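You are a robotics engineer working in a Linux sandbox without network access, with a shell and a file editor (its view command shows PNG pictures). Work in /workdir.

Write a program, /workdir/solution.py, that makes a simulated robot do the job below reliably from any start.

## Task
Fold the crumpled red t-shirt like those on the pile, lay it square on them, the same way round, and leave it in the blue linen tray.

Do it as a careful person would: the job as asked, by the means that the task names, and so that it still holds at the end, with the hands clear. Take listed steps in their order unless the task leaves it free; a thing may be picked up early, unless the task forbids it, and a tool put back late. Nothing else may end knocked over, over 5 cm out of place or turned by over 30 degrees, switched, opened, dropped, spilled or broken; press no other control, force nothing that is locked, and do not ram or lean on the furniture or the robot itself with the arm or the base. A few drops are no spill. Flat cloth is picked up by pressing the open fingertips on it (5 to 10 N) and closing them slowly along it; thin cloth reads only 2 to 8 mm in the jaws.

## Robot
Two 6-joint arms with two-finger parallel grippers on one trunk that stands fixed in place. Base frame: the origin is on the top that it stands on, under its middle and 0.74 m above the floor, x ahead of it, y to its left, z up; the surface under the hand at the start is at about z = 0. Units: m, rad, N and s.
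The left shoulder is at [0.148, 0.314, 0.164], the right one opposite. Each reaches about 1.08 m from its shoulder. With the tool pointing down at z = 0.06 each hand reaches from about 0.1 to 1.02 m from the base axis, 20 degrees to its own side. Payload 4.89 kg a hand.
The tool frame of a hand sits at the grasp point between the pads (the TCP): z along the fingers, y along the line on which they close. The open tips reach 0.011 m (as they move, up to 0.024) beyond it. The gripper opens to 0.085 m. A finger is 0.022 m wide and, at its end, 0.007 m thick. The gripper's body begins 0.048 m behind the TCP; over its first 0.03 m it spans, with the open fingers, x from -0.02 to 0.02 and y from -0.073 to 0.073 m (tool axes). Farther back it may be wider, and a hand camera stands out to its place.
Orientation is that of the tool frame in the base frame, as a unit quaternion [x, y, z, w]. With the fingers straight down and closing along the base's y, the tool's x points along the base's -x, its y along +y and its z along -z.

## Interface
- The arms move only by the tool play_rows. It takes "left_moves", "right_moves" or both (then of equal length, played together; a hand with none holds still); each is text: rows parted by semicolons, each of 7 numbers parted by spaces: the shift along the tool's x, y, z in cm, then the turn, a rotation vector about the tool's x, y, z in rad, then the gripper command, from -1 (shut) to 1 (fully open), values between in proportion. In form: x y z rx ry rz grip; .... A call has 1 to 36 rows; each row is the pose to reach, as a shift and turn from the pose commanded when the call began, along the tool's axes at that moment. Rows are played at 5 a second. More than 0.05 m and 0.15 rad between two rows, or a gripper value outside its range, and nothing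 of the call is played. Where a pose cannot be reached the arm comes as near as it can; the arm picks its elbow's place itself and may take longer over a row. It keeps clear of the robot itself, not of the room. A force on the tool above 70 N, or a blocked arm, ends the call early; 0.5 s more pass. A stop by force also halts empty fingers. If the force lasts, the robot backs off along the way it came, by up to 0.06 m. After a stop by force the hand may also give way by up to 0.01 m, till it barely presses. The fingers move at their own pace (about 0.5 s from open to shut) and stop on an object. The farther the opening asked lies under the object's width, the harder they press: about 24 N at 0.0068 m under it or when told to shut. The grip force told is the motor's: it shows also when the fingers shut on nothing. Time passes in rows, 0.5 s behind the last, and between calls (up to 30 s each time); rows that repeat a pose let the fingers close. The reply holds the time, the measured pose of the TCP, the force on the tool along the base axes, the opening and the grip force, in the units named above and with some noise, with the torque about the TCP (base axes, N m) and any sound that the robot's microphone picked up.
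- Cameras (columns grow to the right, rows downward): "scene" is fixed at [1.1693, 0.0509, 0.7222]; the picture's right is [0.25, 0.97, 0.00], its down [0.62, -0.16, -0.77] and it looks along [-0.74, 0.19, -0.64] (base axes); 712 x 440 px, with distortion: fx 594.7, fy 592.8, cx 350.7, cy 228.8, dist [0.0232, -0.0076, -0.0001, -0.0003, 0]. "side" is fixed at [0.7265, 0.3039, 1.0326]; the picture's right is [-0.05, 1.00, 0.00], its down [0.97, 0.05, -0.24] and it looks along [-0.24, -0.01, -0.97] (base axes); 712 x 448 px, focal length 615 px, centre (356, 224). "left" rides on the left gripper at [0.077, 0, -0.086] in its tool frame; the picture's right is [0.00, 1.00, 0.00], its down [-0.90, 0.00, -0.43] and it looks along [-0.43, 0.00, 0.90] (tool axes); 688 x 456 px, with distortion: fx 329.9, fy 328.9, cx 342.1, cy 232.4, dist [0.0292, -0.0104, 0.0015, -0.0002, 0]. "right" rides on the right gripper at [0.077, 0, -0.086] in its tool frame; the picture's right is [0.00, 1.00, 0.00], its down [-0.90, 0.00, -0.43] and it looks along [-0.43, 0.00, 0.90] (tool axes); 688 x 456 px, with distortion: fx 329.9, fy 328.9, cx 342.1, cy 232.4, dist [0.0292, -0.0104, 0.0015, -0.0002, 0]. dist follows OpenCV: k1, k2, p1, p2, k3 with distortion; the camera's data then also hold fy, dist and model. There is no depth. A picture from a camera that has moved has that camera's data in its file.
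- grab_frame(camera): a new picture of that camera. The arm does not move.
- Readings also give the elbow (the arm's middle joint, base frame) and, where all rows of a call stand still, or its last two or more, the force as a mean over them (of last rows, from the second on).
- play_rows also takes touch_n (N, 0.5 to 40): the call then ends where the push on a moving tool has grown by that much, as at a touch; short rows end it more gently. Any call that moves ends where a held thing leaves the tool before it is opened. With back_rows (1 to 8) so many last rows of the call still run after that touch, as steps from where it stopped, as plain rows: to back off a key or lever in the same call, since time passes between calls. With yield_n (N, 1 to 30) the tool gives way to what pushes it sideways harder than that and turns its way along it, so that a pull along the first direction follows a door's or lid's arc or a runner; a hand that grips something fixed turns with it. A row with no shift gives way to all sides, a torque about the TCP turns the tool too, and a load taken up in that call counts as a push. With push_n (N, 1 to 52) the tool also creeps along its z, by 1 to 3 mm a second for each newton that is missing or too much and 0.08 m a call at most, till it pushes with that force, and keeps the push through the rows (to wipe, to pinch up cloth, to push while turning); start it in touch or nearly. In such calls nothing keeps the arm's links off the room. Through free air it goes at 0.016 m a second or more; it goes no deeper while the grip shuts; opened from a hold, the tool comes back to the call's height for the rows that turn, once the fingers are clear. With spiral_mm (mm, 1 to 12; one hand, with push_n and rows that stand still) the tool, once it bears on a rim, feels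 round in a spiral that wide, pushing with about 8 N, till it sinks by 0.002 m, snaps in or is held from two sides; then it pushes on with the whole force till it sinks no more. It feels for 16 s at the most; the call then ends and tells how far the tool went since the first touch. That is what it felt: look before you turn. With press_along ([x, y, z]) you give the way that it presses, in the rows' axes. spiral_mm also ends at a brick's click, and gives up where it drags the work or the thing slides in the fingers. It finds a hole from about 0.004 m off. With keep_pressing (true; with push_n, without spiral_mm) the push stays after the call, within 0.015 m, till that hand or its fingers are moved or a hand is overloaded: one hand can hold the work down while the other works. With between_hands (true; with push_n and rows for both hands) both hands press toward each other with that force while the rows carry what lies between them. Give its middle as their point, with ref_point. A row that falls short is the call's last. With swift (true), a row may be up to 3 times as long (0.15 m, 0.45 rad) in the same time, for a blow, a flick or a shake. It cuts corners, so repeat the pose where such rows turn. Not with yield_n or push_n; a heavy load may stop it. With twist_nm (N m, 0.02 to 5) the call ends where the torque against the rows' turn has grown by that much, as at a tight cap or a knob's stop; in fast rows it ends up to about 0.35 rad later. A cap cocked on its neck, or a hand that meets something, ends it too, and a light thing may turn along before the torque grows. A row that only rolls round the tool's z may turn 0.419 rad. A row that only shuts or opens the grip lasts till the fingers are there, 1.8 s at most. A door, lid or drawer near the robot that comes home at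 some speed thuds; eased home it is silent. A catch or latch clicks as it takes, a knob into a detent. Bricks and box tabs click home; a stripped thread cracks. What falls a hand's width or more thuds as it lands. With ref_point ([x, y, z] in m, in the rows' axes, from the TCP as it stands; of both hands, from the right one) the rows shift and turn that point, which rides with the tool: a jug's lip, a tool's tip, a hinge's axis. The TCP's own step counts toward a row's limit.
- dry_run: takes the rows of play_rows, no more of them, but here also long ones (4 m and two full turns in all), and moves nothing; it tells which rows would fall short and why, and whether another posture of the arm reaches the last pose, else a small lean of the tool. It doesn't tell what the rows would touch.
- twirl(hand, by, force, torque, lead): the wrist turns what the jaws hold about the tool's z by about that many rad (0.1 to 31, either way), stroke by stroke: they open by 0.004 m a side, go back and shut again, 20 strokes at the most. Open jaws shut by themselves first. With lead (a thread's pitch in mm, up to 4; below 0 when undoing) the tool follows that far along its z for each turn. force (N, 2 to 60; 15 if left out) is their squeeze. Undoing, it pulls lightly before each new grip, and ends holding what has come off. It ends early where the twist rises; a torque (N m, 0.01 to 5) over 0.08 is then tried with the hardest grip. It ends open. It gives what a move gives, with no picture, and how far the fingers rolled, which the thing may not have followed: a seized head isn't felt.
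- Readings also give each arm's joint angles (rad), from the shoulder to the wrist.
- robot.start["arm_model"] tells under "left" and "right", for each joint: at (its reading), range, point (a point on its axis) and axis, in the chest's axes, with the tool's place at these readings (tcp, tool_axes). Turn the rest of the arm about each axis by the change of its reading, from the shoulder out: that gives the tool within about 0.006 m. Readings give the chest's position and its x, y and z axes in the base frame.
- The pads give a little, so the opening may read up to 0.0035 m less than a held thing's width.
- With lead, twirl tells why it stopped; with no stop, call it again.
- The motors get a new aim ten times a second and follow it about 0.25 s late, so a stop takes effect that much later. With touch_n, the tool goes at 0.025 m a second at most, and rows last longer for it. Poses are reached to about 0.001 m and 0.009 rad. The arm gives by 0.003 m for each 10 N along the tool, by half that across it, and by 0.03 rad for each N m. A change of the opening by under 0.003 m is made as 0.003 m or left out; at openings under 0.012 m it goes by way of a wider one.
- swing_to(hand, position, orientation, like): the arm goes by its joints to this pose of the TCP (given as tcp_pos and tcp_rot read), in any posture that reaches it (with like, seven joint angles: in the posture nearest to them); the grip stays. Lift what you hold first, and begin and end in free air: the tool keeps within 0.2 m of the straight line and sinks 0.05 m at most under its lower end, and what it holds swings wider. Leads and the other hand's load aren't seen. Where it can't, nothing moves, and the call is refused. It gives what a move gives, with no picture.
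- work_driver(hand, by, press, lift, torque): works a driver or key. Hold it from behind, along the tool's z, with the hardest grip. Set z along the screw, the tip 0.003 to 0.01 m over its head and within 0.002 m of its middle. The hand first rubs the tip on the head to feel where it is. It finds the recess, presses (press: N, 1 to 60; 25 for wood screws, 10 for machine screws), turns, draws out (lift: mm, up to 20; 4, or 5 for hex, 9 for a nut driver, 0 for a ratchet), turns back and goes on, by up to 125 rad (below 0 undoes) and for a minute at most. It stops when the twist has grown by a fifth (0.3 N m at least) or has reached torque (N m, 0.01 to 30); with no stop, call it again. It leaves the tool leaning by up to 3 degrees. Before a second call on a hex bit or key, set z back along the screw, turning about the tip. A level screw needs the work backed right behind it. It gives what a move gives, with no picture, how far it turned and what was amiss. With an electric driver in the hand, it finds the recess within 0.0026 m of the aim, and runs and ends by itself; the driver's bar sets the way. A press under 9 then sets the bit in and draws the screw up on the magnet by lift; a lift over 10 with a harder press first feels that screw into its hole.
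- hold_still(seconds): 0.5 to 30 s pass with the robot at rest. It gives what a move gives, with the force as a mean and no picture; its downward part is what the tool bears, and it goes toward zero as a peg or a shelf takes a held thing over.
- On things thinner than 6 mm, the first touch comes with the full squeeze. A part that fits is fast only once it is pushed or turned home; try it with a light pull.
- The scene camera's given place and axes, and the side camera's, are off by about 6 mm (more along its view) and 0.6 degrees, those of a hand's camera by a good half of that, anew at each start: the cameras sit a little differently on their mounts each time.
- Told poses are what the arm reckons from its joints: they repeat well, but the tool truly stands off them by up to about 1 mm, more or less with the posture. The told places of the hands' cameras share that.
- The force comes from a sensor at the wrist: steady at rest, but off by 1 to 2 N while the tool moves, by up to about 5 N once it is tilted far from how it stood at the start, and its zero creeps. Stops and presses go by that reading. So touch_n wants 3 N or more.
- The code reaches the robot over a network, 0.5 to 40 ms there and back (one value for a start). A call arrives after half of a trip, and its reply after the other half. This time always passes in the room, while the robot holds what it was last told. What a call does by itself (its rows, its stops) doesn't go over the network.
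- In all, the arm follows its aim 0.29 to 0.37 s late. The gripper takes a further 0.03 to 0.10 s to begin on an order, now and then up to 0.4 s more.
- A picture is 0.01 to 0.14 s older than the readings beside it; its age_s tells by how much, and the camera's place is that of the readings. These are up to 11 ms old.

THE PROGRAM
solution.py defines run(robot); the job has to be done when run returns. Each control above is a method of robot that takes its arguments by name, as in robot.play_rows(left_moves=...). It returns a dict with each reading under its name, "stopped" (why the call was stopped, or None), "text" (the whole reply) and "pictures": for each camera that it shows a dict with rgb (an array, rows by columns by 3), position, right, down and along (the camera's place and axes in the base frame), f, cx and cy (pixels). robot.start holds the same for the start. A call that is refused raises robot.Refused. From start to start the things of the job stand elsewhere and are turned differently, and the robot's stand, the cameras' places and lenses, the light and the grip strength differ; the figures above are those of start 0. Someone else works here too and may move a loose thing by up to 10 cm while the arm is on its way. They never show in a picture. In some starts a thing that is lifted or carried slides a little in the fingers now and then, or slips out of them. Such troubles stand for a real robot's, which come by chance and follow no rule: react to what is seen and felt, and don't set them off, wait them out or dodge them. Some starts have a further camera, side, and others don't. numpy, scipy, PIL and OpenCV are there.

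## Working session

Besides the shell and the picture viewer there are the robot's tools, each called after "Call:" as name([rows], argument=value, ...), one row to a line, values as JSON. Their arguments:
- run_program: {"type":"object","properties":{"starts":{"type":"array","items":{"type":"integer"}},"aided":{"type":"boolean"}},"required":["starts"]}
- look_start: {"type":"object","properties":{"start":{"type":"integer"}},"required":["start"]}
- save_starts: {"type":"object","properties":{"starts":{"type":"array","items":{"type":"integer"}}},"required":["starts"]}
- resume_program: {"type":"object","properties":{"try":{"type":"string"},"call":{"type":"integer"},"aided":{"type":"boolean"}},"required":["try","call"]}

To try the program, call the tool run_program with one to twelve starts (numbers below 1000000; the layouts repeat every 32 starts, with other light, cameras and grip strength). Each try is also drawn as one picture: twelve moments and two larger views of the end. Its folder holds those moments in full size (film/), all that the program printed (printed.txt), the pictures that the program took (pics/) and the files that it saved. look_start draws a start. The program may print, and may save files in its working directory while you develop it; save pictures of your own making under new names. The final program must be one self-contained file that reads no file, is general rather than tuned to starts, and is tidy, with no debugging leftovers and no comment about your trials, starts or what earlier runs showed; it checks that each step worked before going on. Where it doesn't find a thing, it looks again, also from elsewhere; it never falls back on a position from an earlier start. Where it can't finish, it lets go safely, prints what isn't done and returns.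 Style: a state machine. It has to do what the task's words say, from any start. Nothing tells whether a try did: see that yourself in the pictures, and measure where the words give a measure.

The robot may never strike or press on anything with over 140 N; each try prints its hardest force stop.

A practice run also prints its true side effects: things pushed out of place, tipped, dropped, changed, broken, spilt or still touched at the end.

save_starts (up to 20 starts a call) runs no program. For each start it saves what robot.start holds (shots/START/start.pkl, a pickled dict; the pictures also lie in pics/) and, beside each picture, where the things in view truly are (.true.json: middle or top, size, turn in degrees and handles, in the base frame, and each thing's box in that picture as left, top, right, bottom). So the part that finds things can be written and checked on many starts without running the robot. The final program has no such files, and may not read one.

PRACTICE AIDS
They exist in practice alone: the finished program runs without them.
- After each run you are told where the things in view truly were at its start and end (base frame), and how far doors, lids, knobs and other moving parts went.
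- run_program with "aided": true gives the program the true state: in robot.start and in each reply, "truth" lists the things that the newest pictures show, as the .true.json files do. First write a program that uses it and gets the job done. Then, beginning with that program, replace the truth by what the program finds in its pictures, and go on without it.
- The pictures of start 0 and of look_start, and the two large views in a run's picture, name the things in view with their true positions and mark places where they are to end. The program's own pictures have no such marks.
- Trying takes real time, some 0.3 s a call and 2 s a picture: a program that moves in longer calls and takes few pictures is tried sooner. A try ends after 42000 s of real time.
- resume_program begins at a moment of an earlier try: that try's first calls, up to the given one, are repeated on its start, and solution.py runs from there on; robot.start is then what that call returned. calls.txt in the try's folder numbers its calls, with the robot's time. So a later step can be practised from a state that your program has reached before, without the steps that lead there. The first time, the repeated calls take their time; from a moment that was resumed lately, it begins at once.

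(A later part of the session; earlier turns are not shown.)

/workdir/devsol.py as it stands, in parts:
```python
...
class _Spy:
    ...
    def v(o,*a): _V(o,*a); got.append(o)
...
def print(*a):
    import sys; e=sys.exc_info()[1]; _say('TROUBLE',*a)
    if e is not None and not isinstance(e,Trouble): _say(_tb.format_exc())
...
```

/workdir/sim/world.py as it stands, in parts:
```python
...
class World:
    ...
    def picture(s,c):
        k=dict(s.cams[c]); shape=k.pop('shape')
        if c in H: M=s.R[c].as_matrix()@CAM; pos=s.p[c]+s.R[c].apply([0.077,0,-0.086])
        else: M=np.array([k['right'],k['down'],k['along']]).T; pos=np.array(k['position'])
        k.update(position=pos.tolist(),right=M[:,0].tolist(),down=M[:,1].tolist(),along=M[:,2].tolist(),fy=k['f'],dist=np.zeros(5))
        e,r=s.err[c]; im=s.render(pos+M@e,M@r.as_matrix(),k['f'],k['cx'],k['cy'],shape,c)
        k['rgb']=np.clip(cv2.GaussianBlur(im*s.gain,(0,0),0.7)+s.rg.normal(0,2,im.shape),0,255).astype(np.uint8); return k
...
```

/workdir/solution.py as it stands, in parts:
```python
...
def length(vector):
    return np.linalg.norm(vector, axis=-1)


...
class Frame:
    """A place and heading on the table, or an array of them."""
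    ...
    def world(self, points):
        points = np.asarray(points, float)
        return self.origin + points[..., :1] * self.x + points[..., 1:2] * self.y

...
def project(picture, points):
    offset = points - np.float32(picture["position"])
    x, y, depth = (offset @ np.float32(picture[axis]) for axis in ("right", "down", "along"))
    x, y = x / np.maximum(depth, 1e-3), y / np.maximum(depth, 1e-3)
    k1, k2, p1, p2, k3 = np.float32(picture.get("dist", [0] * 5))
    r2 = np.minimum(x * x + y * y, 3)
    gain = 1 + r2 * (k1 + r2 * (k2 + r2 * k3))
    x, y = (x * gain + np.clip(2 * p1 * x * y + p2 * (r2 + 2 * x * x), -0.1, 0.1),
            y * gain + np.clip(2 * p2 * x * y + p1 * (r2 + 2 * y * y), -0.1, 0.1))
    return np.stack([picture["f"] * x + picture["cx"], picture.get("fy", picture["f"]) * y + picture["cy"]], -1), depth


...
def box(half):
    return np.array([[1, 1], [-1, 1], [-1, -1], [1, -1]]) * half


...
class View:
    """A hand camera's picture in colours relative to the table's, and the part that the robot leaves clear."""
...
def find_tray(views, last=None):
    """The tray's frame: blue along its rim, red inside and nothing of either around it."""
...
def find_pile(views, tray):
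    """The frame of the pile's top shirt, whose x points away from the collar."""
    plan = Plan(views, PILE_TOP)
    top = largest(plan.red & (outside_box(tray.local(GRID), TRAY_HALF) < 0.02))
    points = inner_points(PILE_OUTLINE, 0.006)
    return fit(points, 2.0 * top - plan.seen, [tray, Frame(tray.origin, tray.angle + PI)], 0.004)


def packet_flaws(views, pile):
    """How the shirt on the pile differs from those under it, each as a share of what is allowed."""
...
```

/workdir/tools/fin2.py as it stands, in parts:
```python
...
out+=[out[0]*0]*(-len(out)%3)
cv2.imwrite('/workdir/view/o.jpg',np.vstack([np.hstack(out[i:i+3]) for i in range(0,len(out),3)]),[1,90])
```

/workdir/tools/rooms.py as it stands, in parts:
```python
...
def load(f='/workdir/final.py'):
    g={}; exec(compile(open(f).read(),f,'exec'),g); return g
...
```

View /workdir/view/a.jpg

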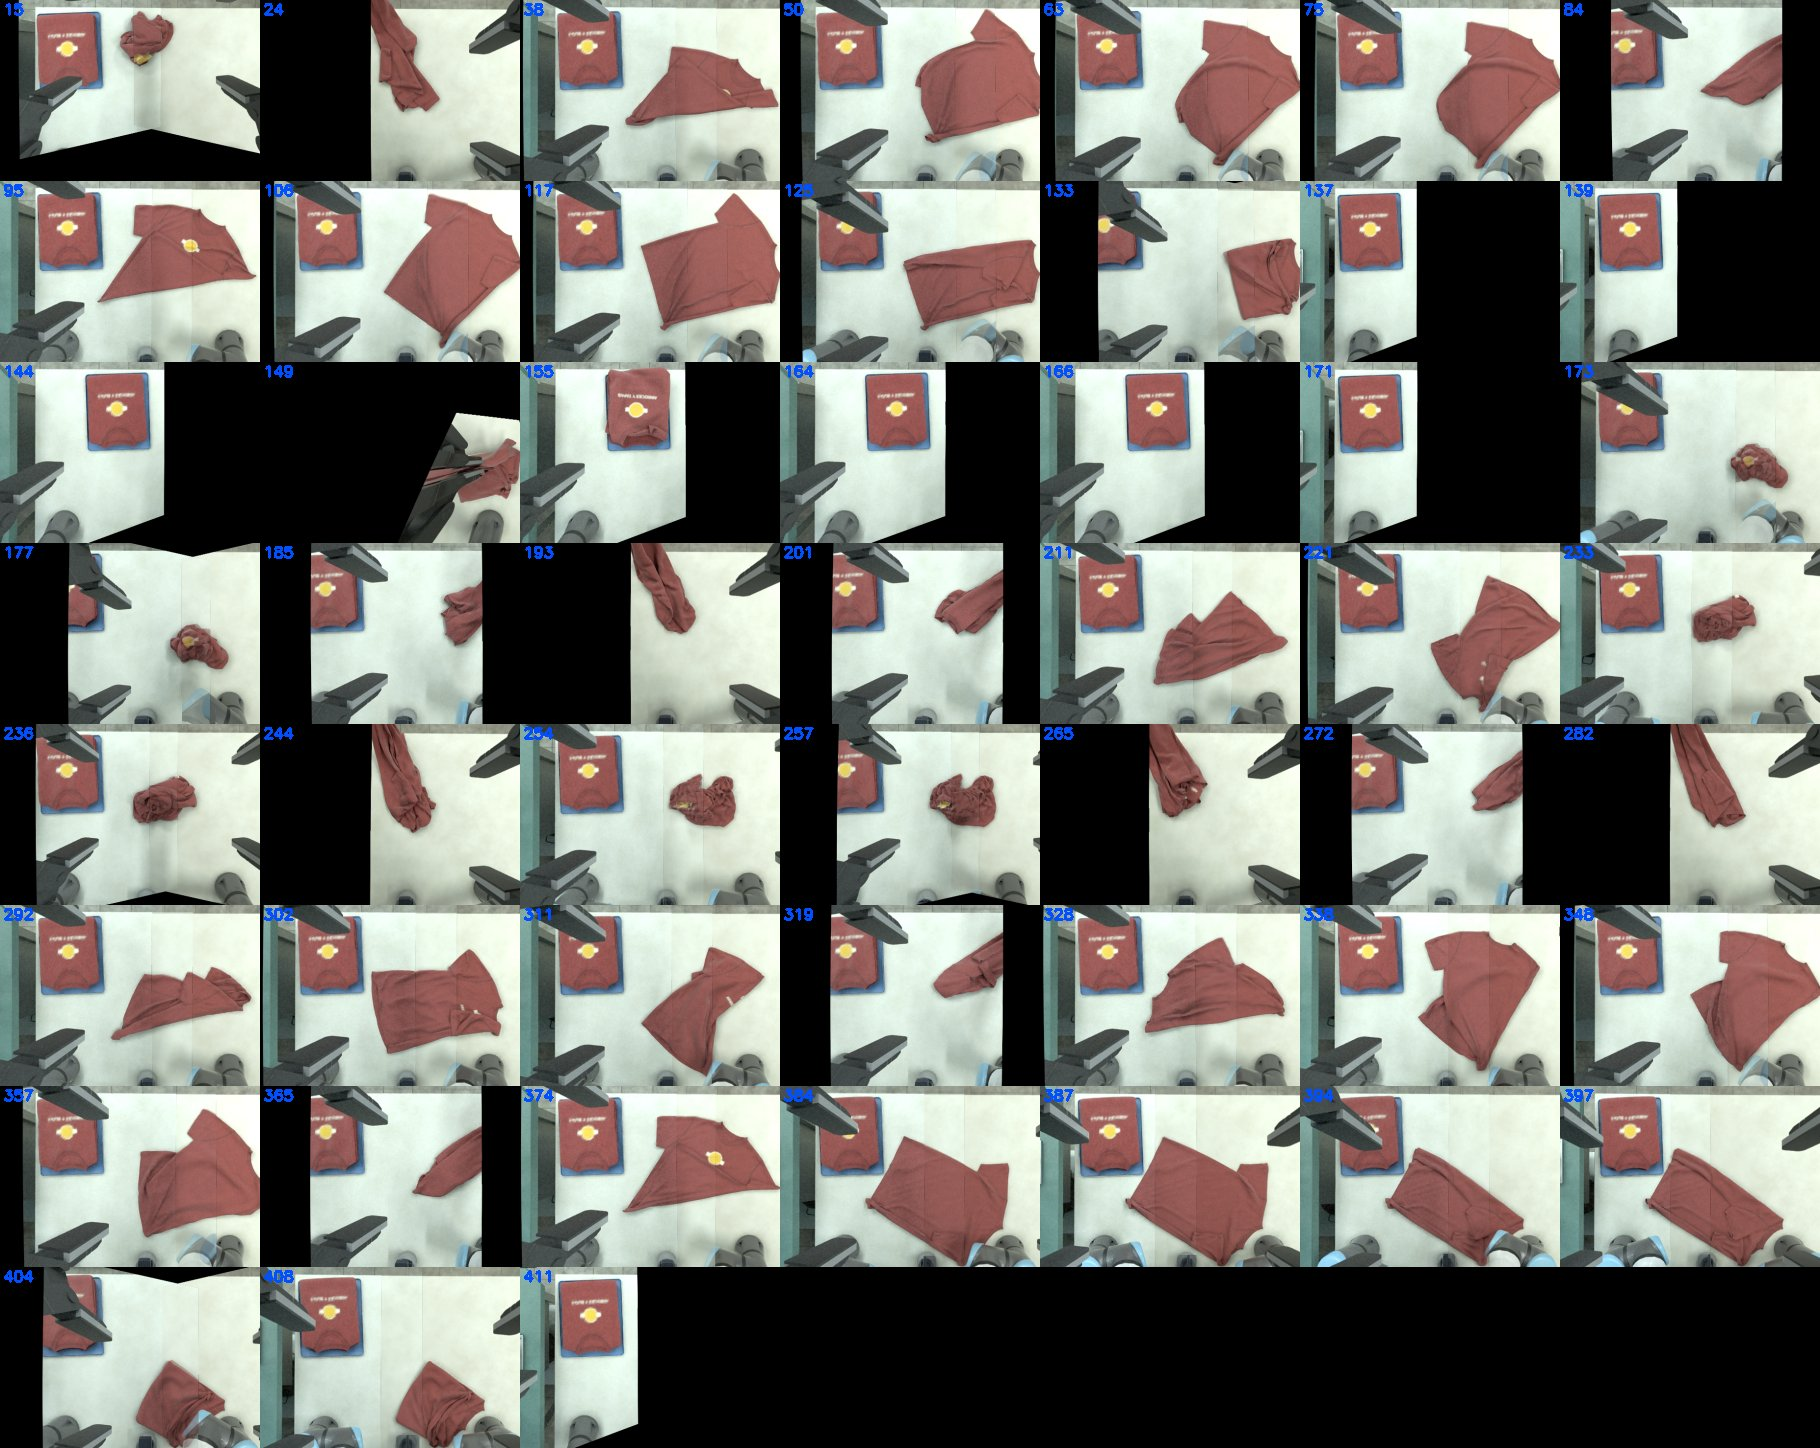

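View /workdir/view/b.jpg

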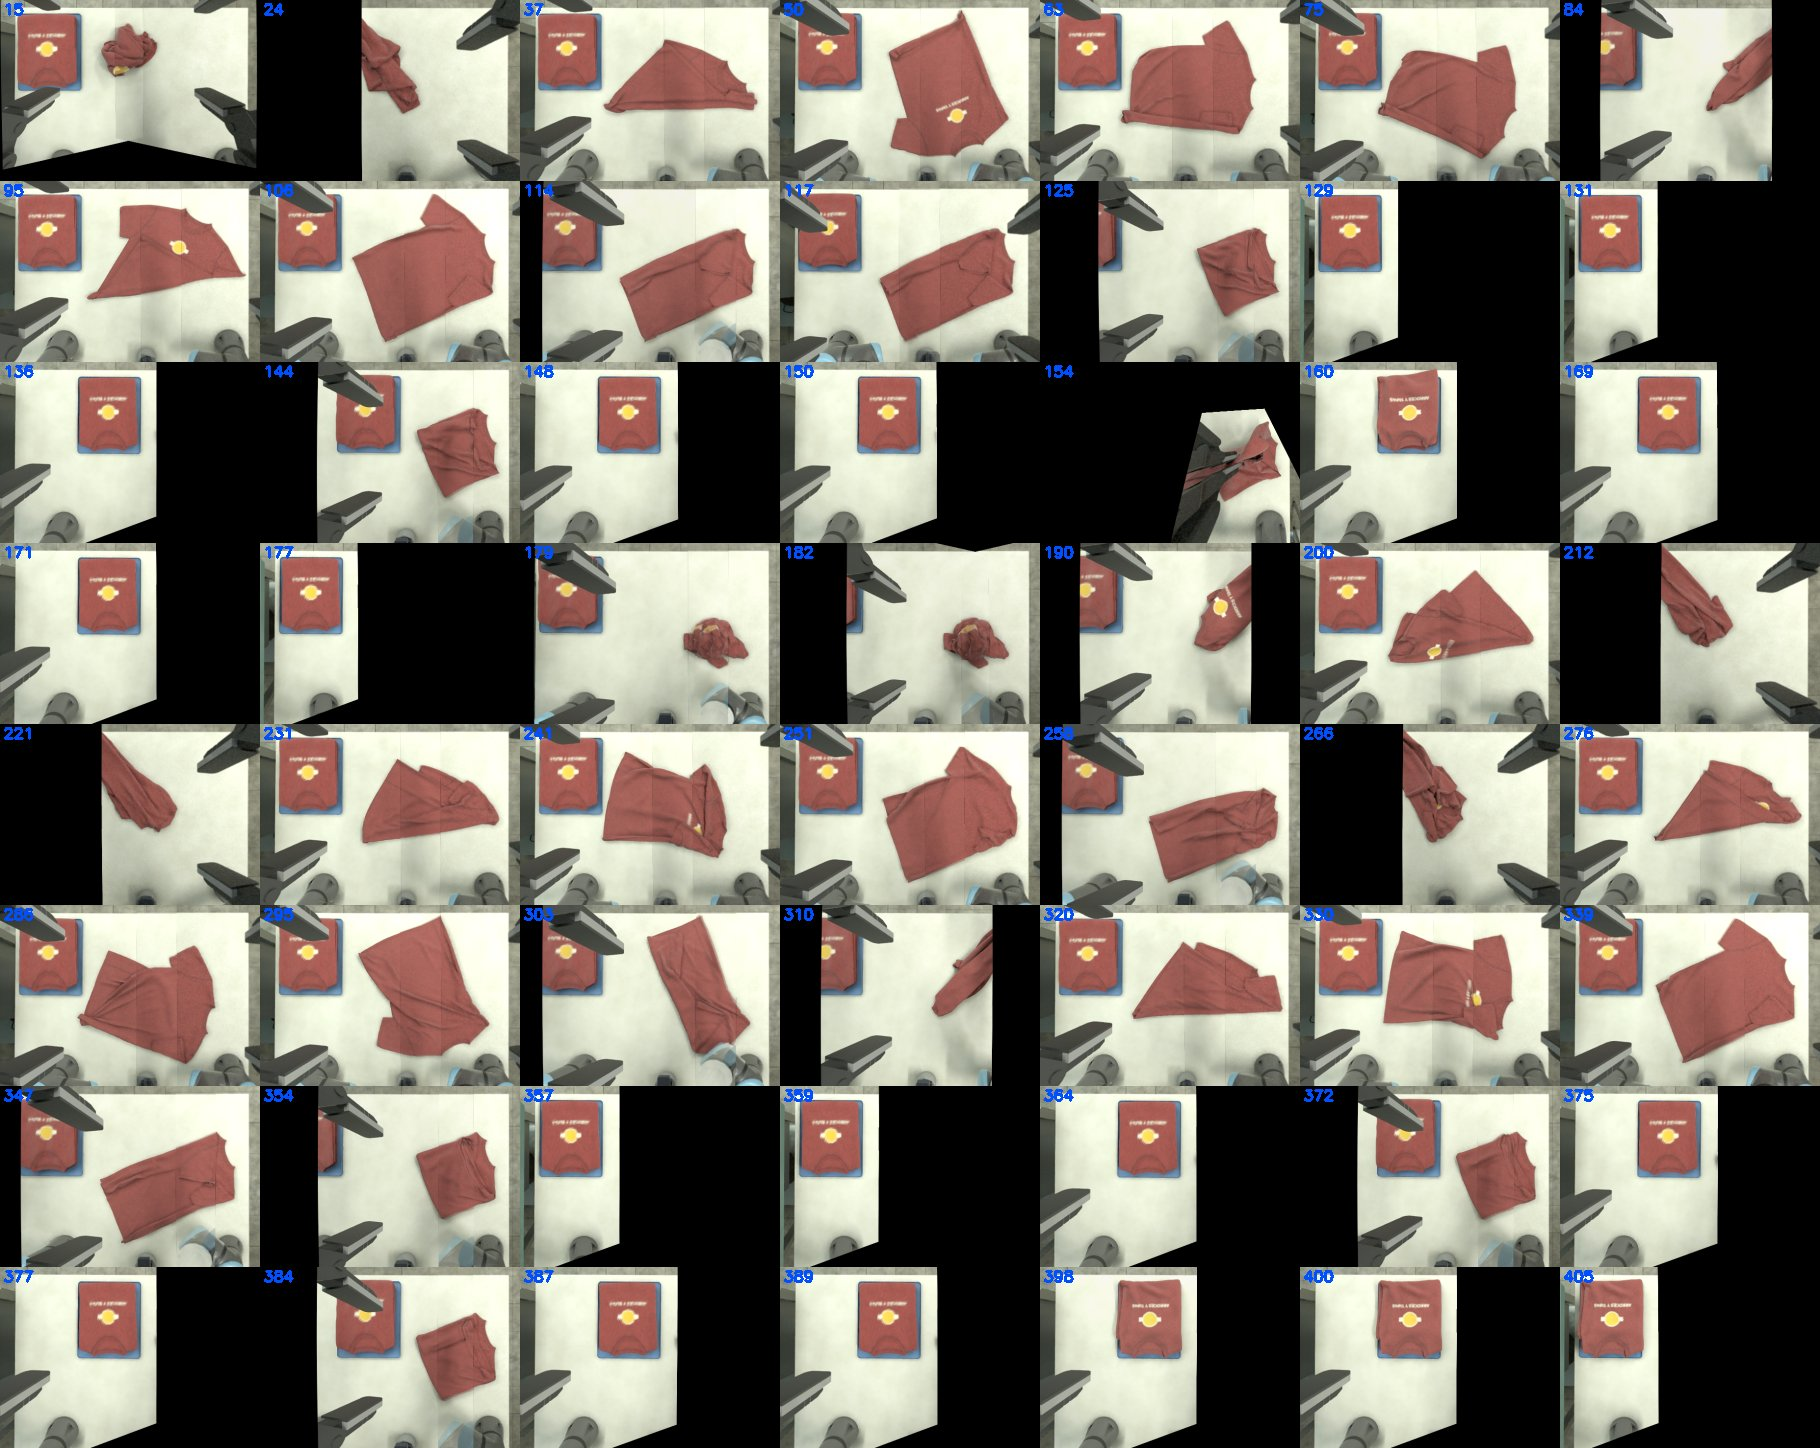

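```bash
cd /workdir; cmp solution.py runs/020_start96/solution.py && echo "solution.py = validated file"; cat > tools/flaws2.py <<'E'
# each packet against the pile as seen just before its drape (same camera, same place)
import sys,glob,json,numpy as np,cv2,types
sys.path.insert(0,'/workdir'); import final as F
def view(f):
    pic=json.load(open(f[:-4]+'.json')); rgb=cv2.GaussianBlur(cv2.imread(f)[:,:,::-1].astype(np.float32),(0,0),0.7); clear=np.ones(rgb.shape[:2],np.uint8); clear[345:]=0
    p=rgb[clear>0][::7]; lo,hi=np.percentile(p.min(1),[80,95]); v=F.View.__new__(F.View); v.picture=pic
    v.layers=np.dstack([rgb/p[(p.min(1)>=lo)&(p.min(1)<=hi)].mean(0),clear]).astype(np.float32); return v
res=0.001; out=[]
for s in (96,103,104,117,118,122,123,127,100):
    fs=sorted(glob.glob(f'/workdir/runs/020_start{s}/pics/*.png')); k=max(i for i,f in enumerate(fs) if json.load(open(f[:-4]+'.json'))['position'][2]<0.42 and '000_' not in f) if s!=127 else None
    if s==127: a,b=[glob.glob(f'/workdir/runs/020_start127/pics/{n}_left.png')[0] for n in (389,398)]
    else: a,b=fs[k-1],fs[k+1]
    va,vb=view(a),view(b); pos=np.array(va.picture['position'][:2]); ang=np.radians(-45 if s==100 else 0)
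    tray=F.find_tray([va],F.Frame(pos+[0,0.09],ang))[0]; pile=F.find_pile([va],tray); tray2=F.find_tray([vb],tray)[0]
    fl=F.packet_flaws([vb],pile); print(s,a[-12:],b[-12:],'tray moved %.3f'%F.length(tray2.origin-tray.origin),{k[3:]:round(float(x),2) for k,x in fl.items()})
    half=(0.24,0.2); x,y=np.meshgrid(np.arange(half[0],-half[0],-res),np.arange(half[1],-half[1],-res),indexing='ij')
    px,_=F.project(vb.picture,np.dstack([pile.world(np.stack([x,y],-1)),np.full(x.shape,0.055)]).astype(np.float32))
    o=cv2.remap(cv2.imread(b),px.astype(np.float32),None,cv2.INTER_CUBIC); o=(255*np.clip(o/np.percentile(o,97),0,1)**0.65).astype(np.uint8)
    to=lambda p:np.round(np.c_[(half[1]-p[:,1])/res,(half[0]-p[:,0])/res]).astype(np.int32)
    for l,c in ((F.PILE_OUTLINE,(0,255,255)),(F.box(F.PILE_HALF+0.015),(0,255,0)),(F.box(F.PILE_HALF-0.025),(255,255,0))): cv2.polylines(o,[to(l)],True,c,1)
    cv2.putText(o,str(s),(4,20),0,0.7,(0,0,255),2); out.append(o)
out+=[out[0]*0]
cv2.imwrite('/workdir/view/o.jpg',np.vstack([np.hstack(out[i:i+5]) for i in (0,5)]),[1,88])
E
python3 tools/flaws2.py
```

```text
solution.py = validated file
96 104_left.png 115_left.png tray moved 0.009 {'sticks out': 0.56, 'is rumpled': 0.0, 'is off the middle': 0.24, 'is too far along': 0.15}
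103 107_left.png 118_left.png tray moved 0.003 {'sticks out': 0.86, 'is rumpled': 0.16, 'is off the middle': 0.13, 'is too far along': 0.45}
104 084_left.png 095_left.png tray moved 0.003 {'sticks out': 0.54, 'is rumpled': 0.53, 'is off the middle': 0.2, 'is too far along': 0.12}
117 095_left.png 107_left.png tray moved 0.003 {'sticks out': 1.03, 'is rumpled': 0.53, 'is off the middle': 0.29, 'is too far along': 0.12}
118 092_left.png 103_left.png tray moved 0.003 {'sticks out': 0.63, 'is rumpled': 0.67, 'is off the middle': 0.03, 'is too far along': 0.28}
122 105_left.png 116_left.png tray moved 0.005 {'sticks out': 0.45, 'is rumpled': 0.81, 'is off the middle': 0.25, 'is too far along': 0.16}
123 081_left.png 092_left.png tray moved 0.004 {'sticks out': 0.66, 'is rumpled': 0.0, 'is off the middle': 0.28, 'is too far along': 0.33}
127 389_left.png 398_left.png tray moved 0.002 {'sticks out': 0.86, 'is rumpled': 0.02, 'is off the middle': 0.46, 'is too far along': 0.47}
100 350_left.png 360_left.png tray moved 0.004 {'sticks out': 0.55, 'is rumpled': 0.93, 'is off the middle': 0.04, 'is too far along': 0.33}
```

View /workdir/view/o.jpg

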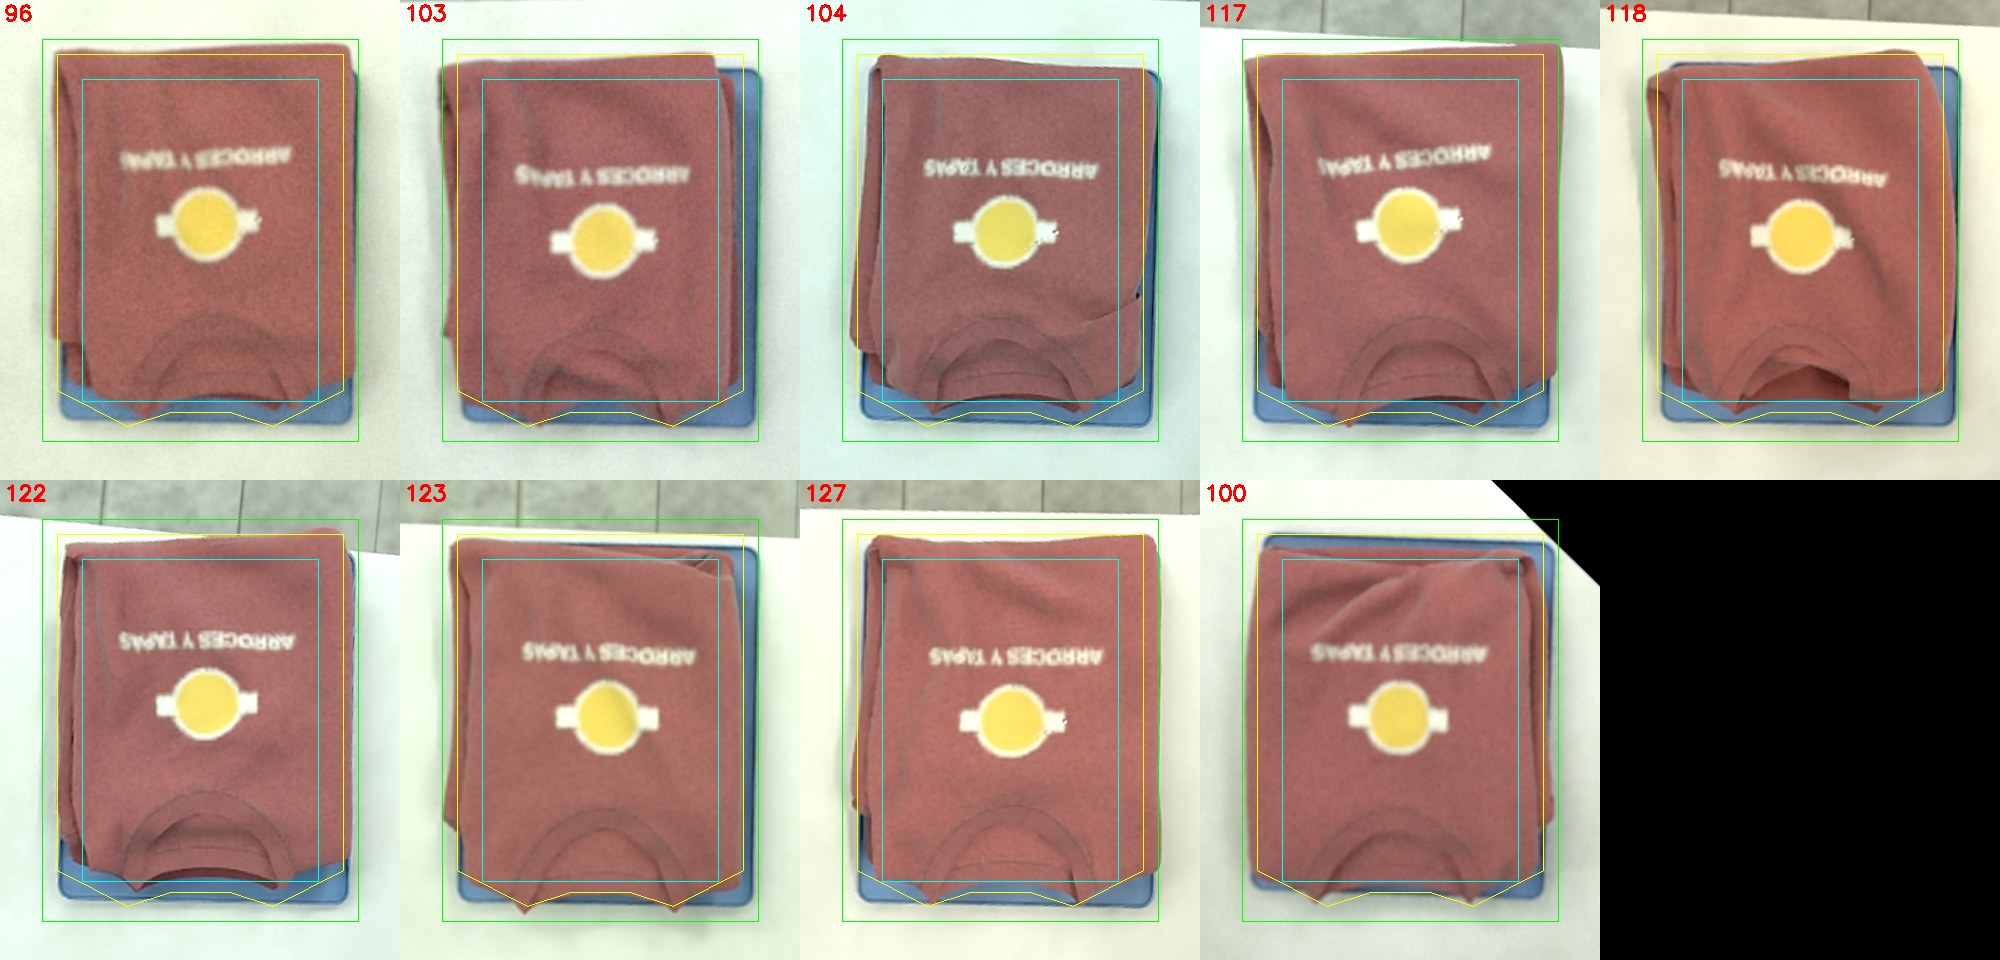

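```bash
cd /workdir; ls -la solution.py final.py; diff solution.py final.py; cmp solution.py exp/solution_020.py && echo same_as_020; wc -l solution.py; ls runs | tail -15
```

```text
-rw-r--r-- 1 agent agent 100480 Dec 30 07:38 final.py
-rw-r--r-- 1 agent agent 100480 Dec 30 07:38 solution.py
960c960
< TIME_ALLOWED, ROUND, ENDING = 31000, 340, 110
---
> TIME_ALLOWED, ROUND, ENDING = 41000, 340, 110
same_as_020
1962 solution.py
019_start68
019_start73
019_start87
019_start92
019_start93
020_start100
020_start103
020_start104
020_start107
020_start117
020_start118
020_start122
020_start123
020_start127
020_start96
```

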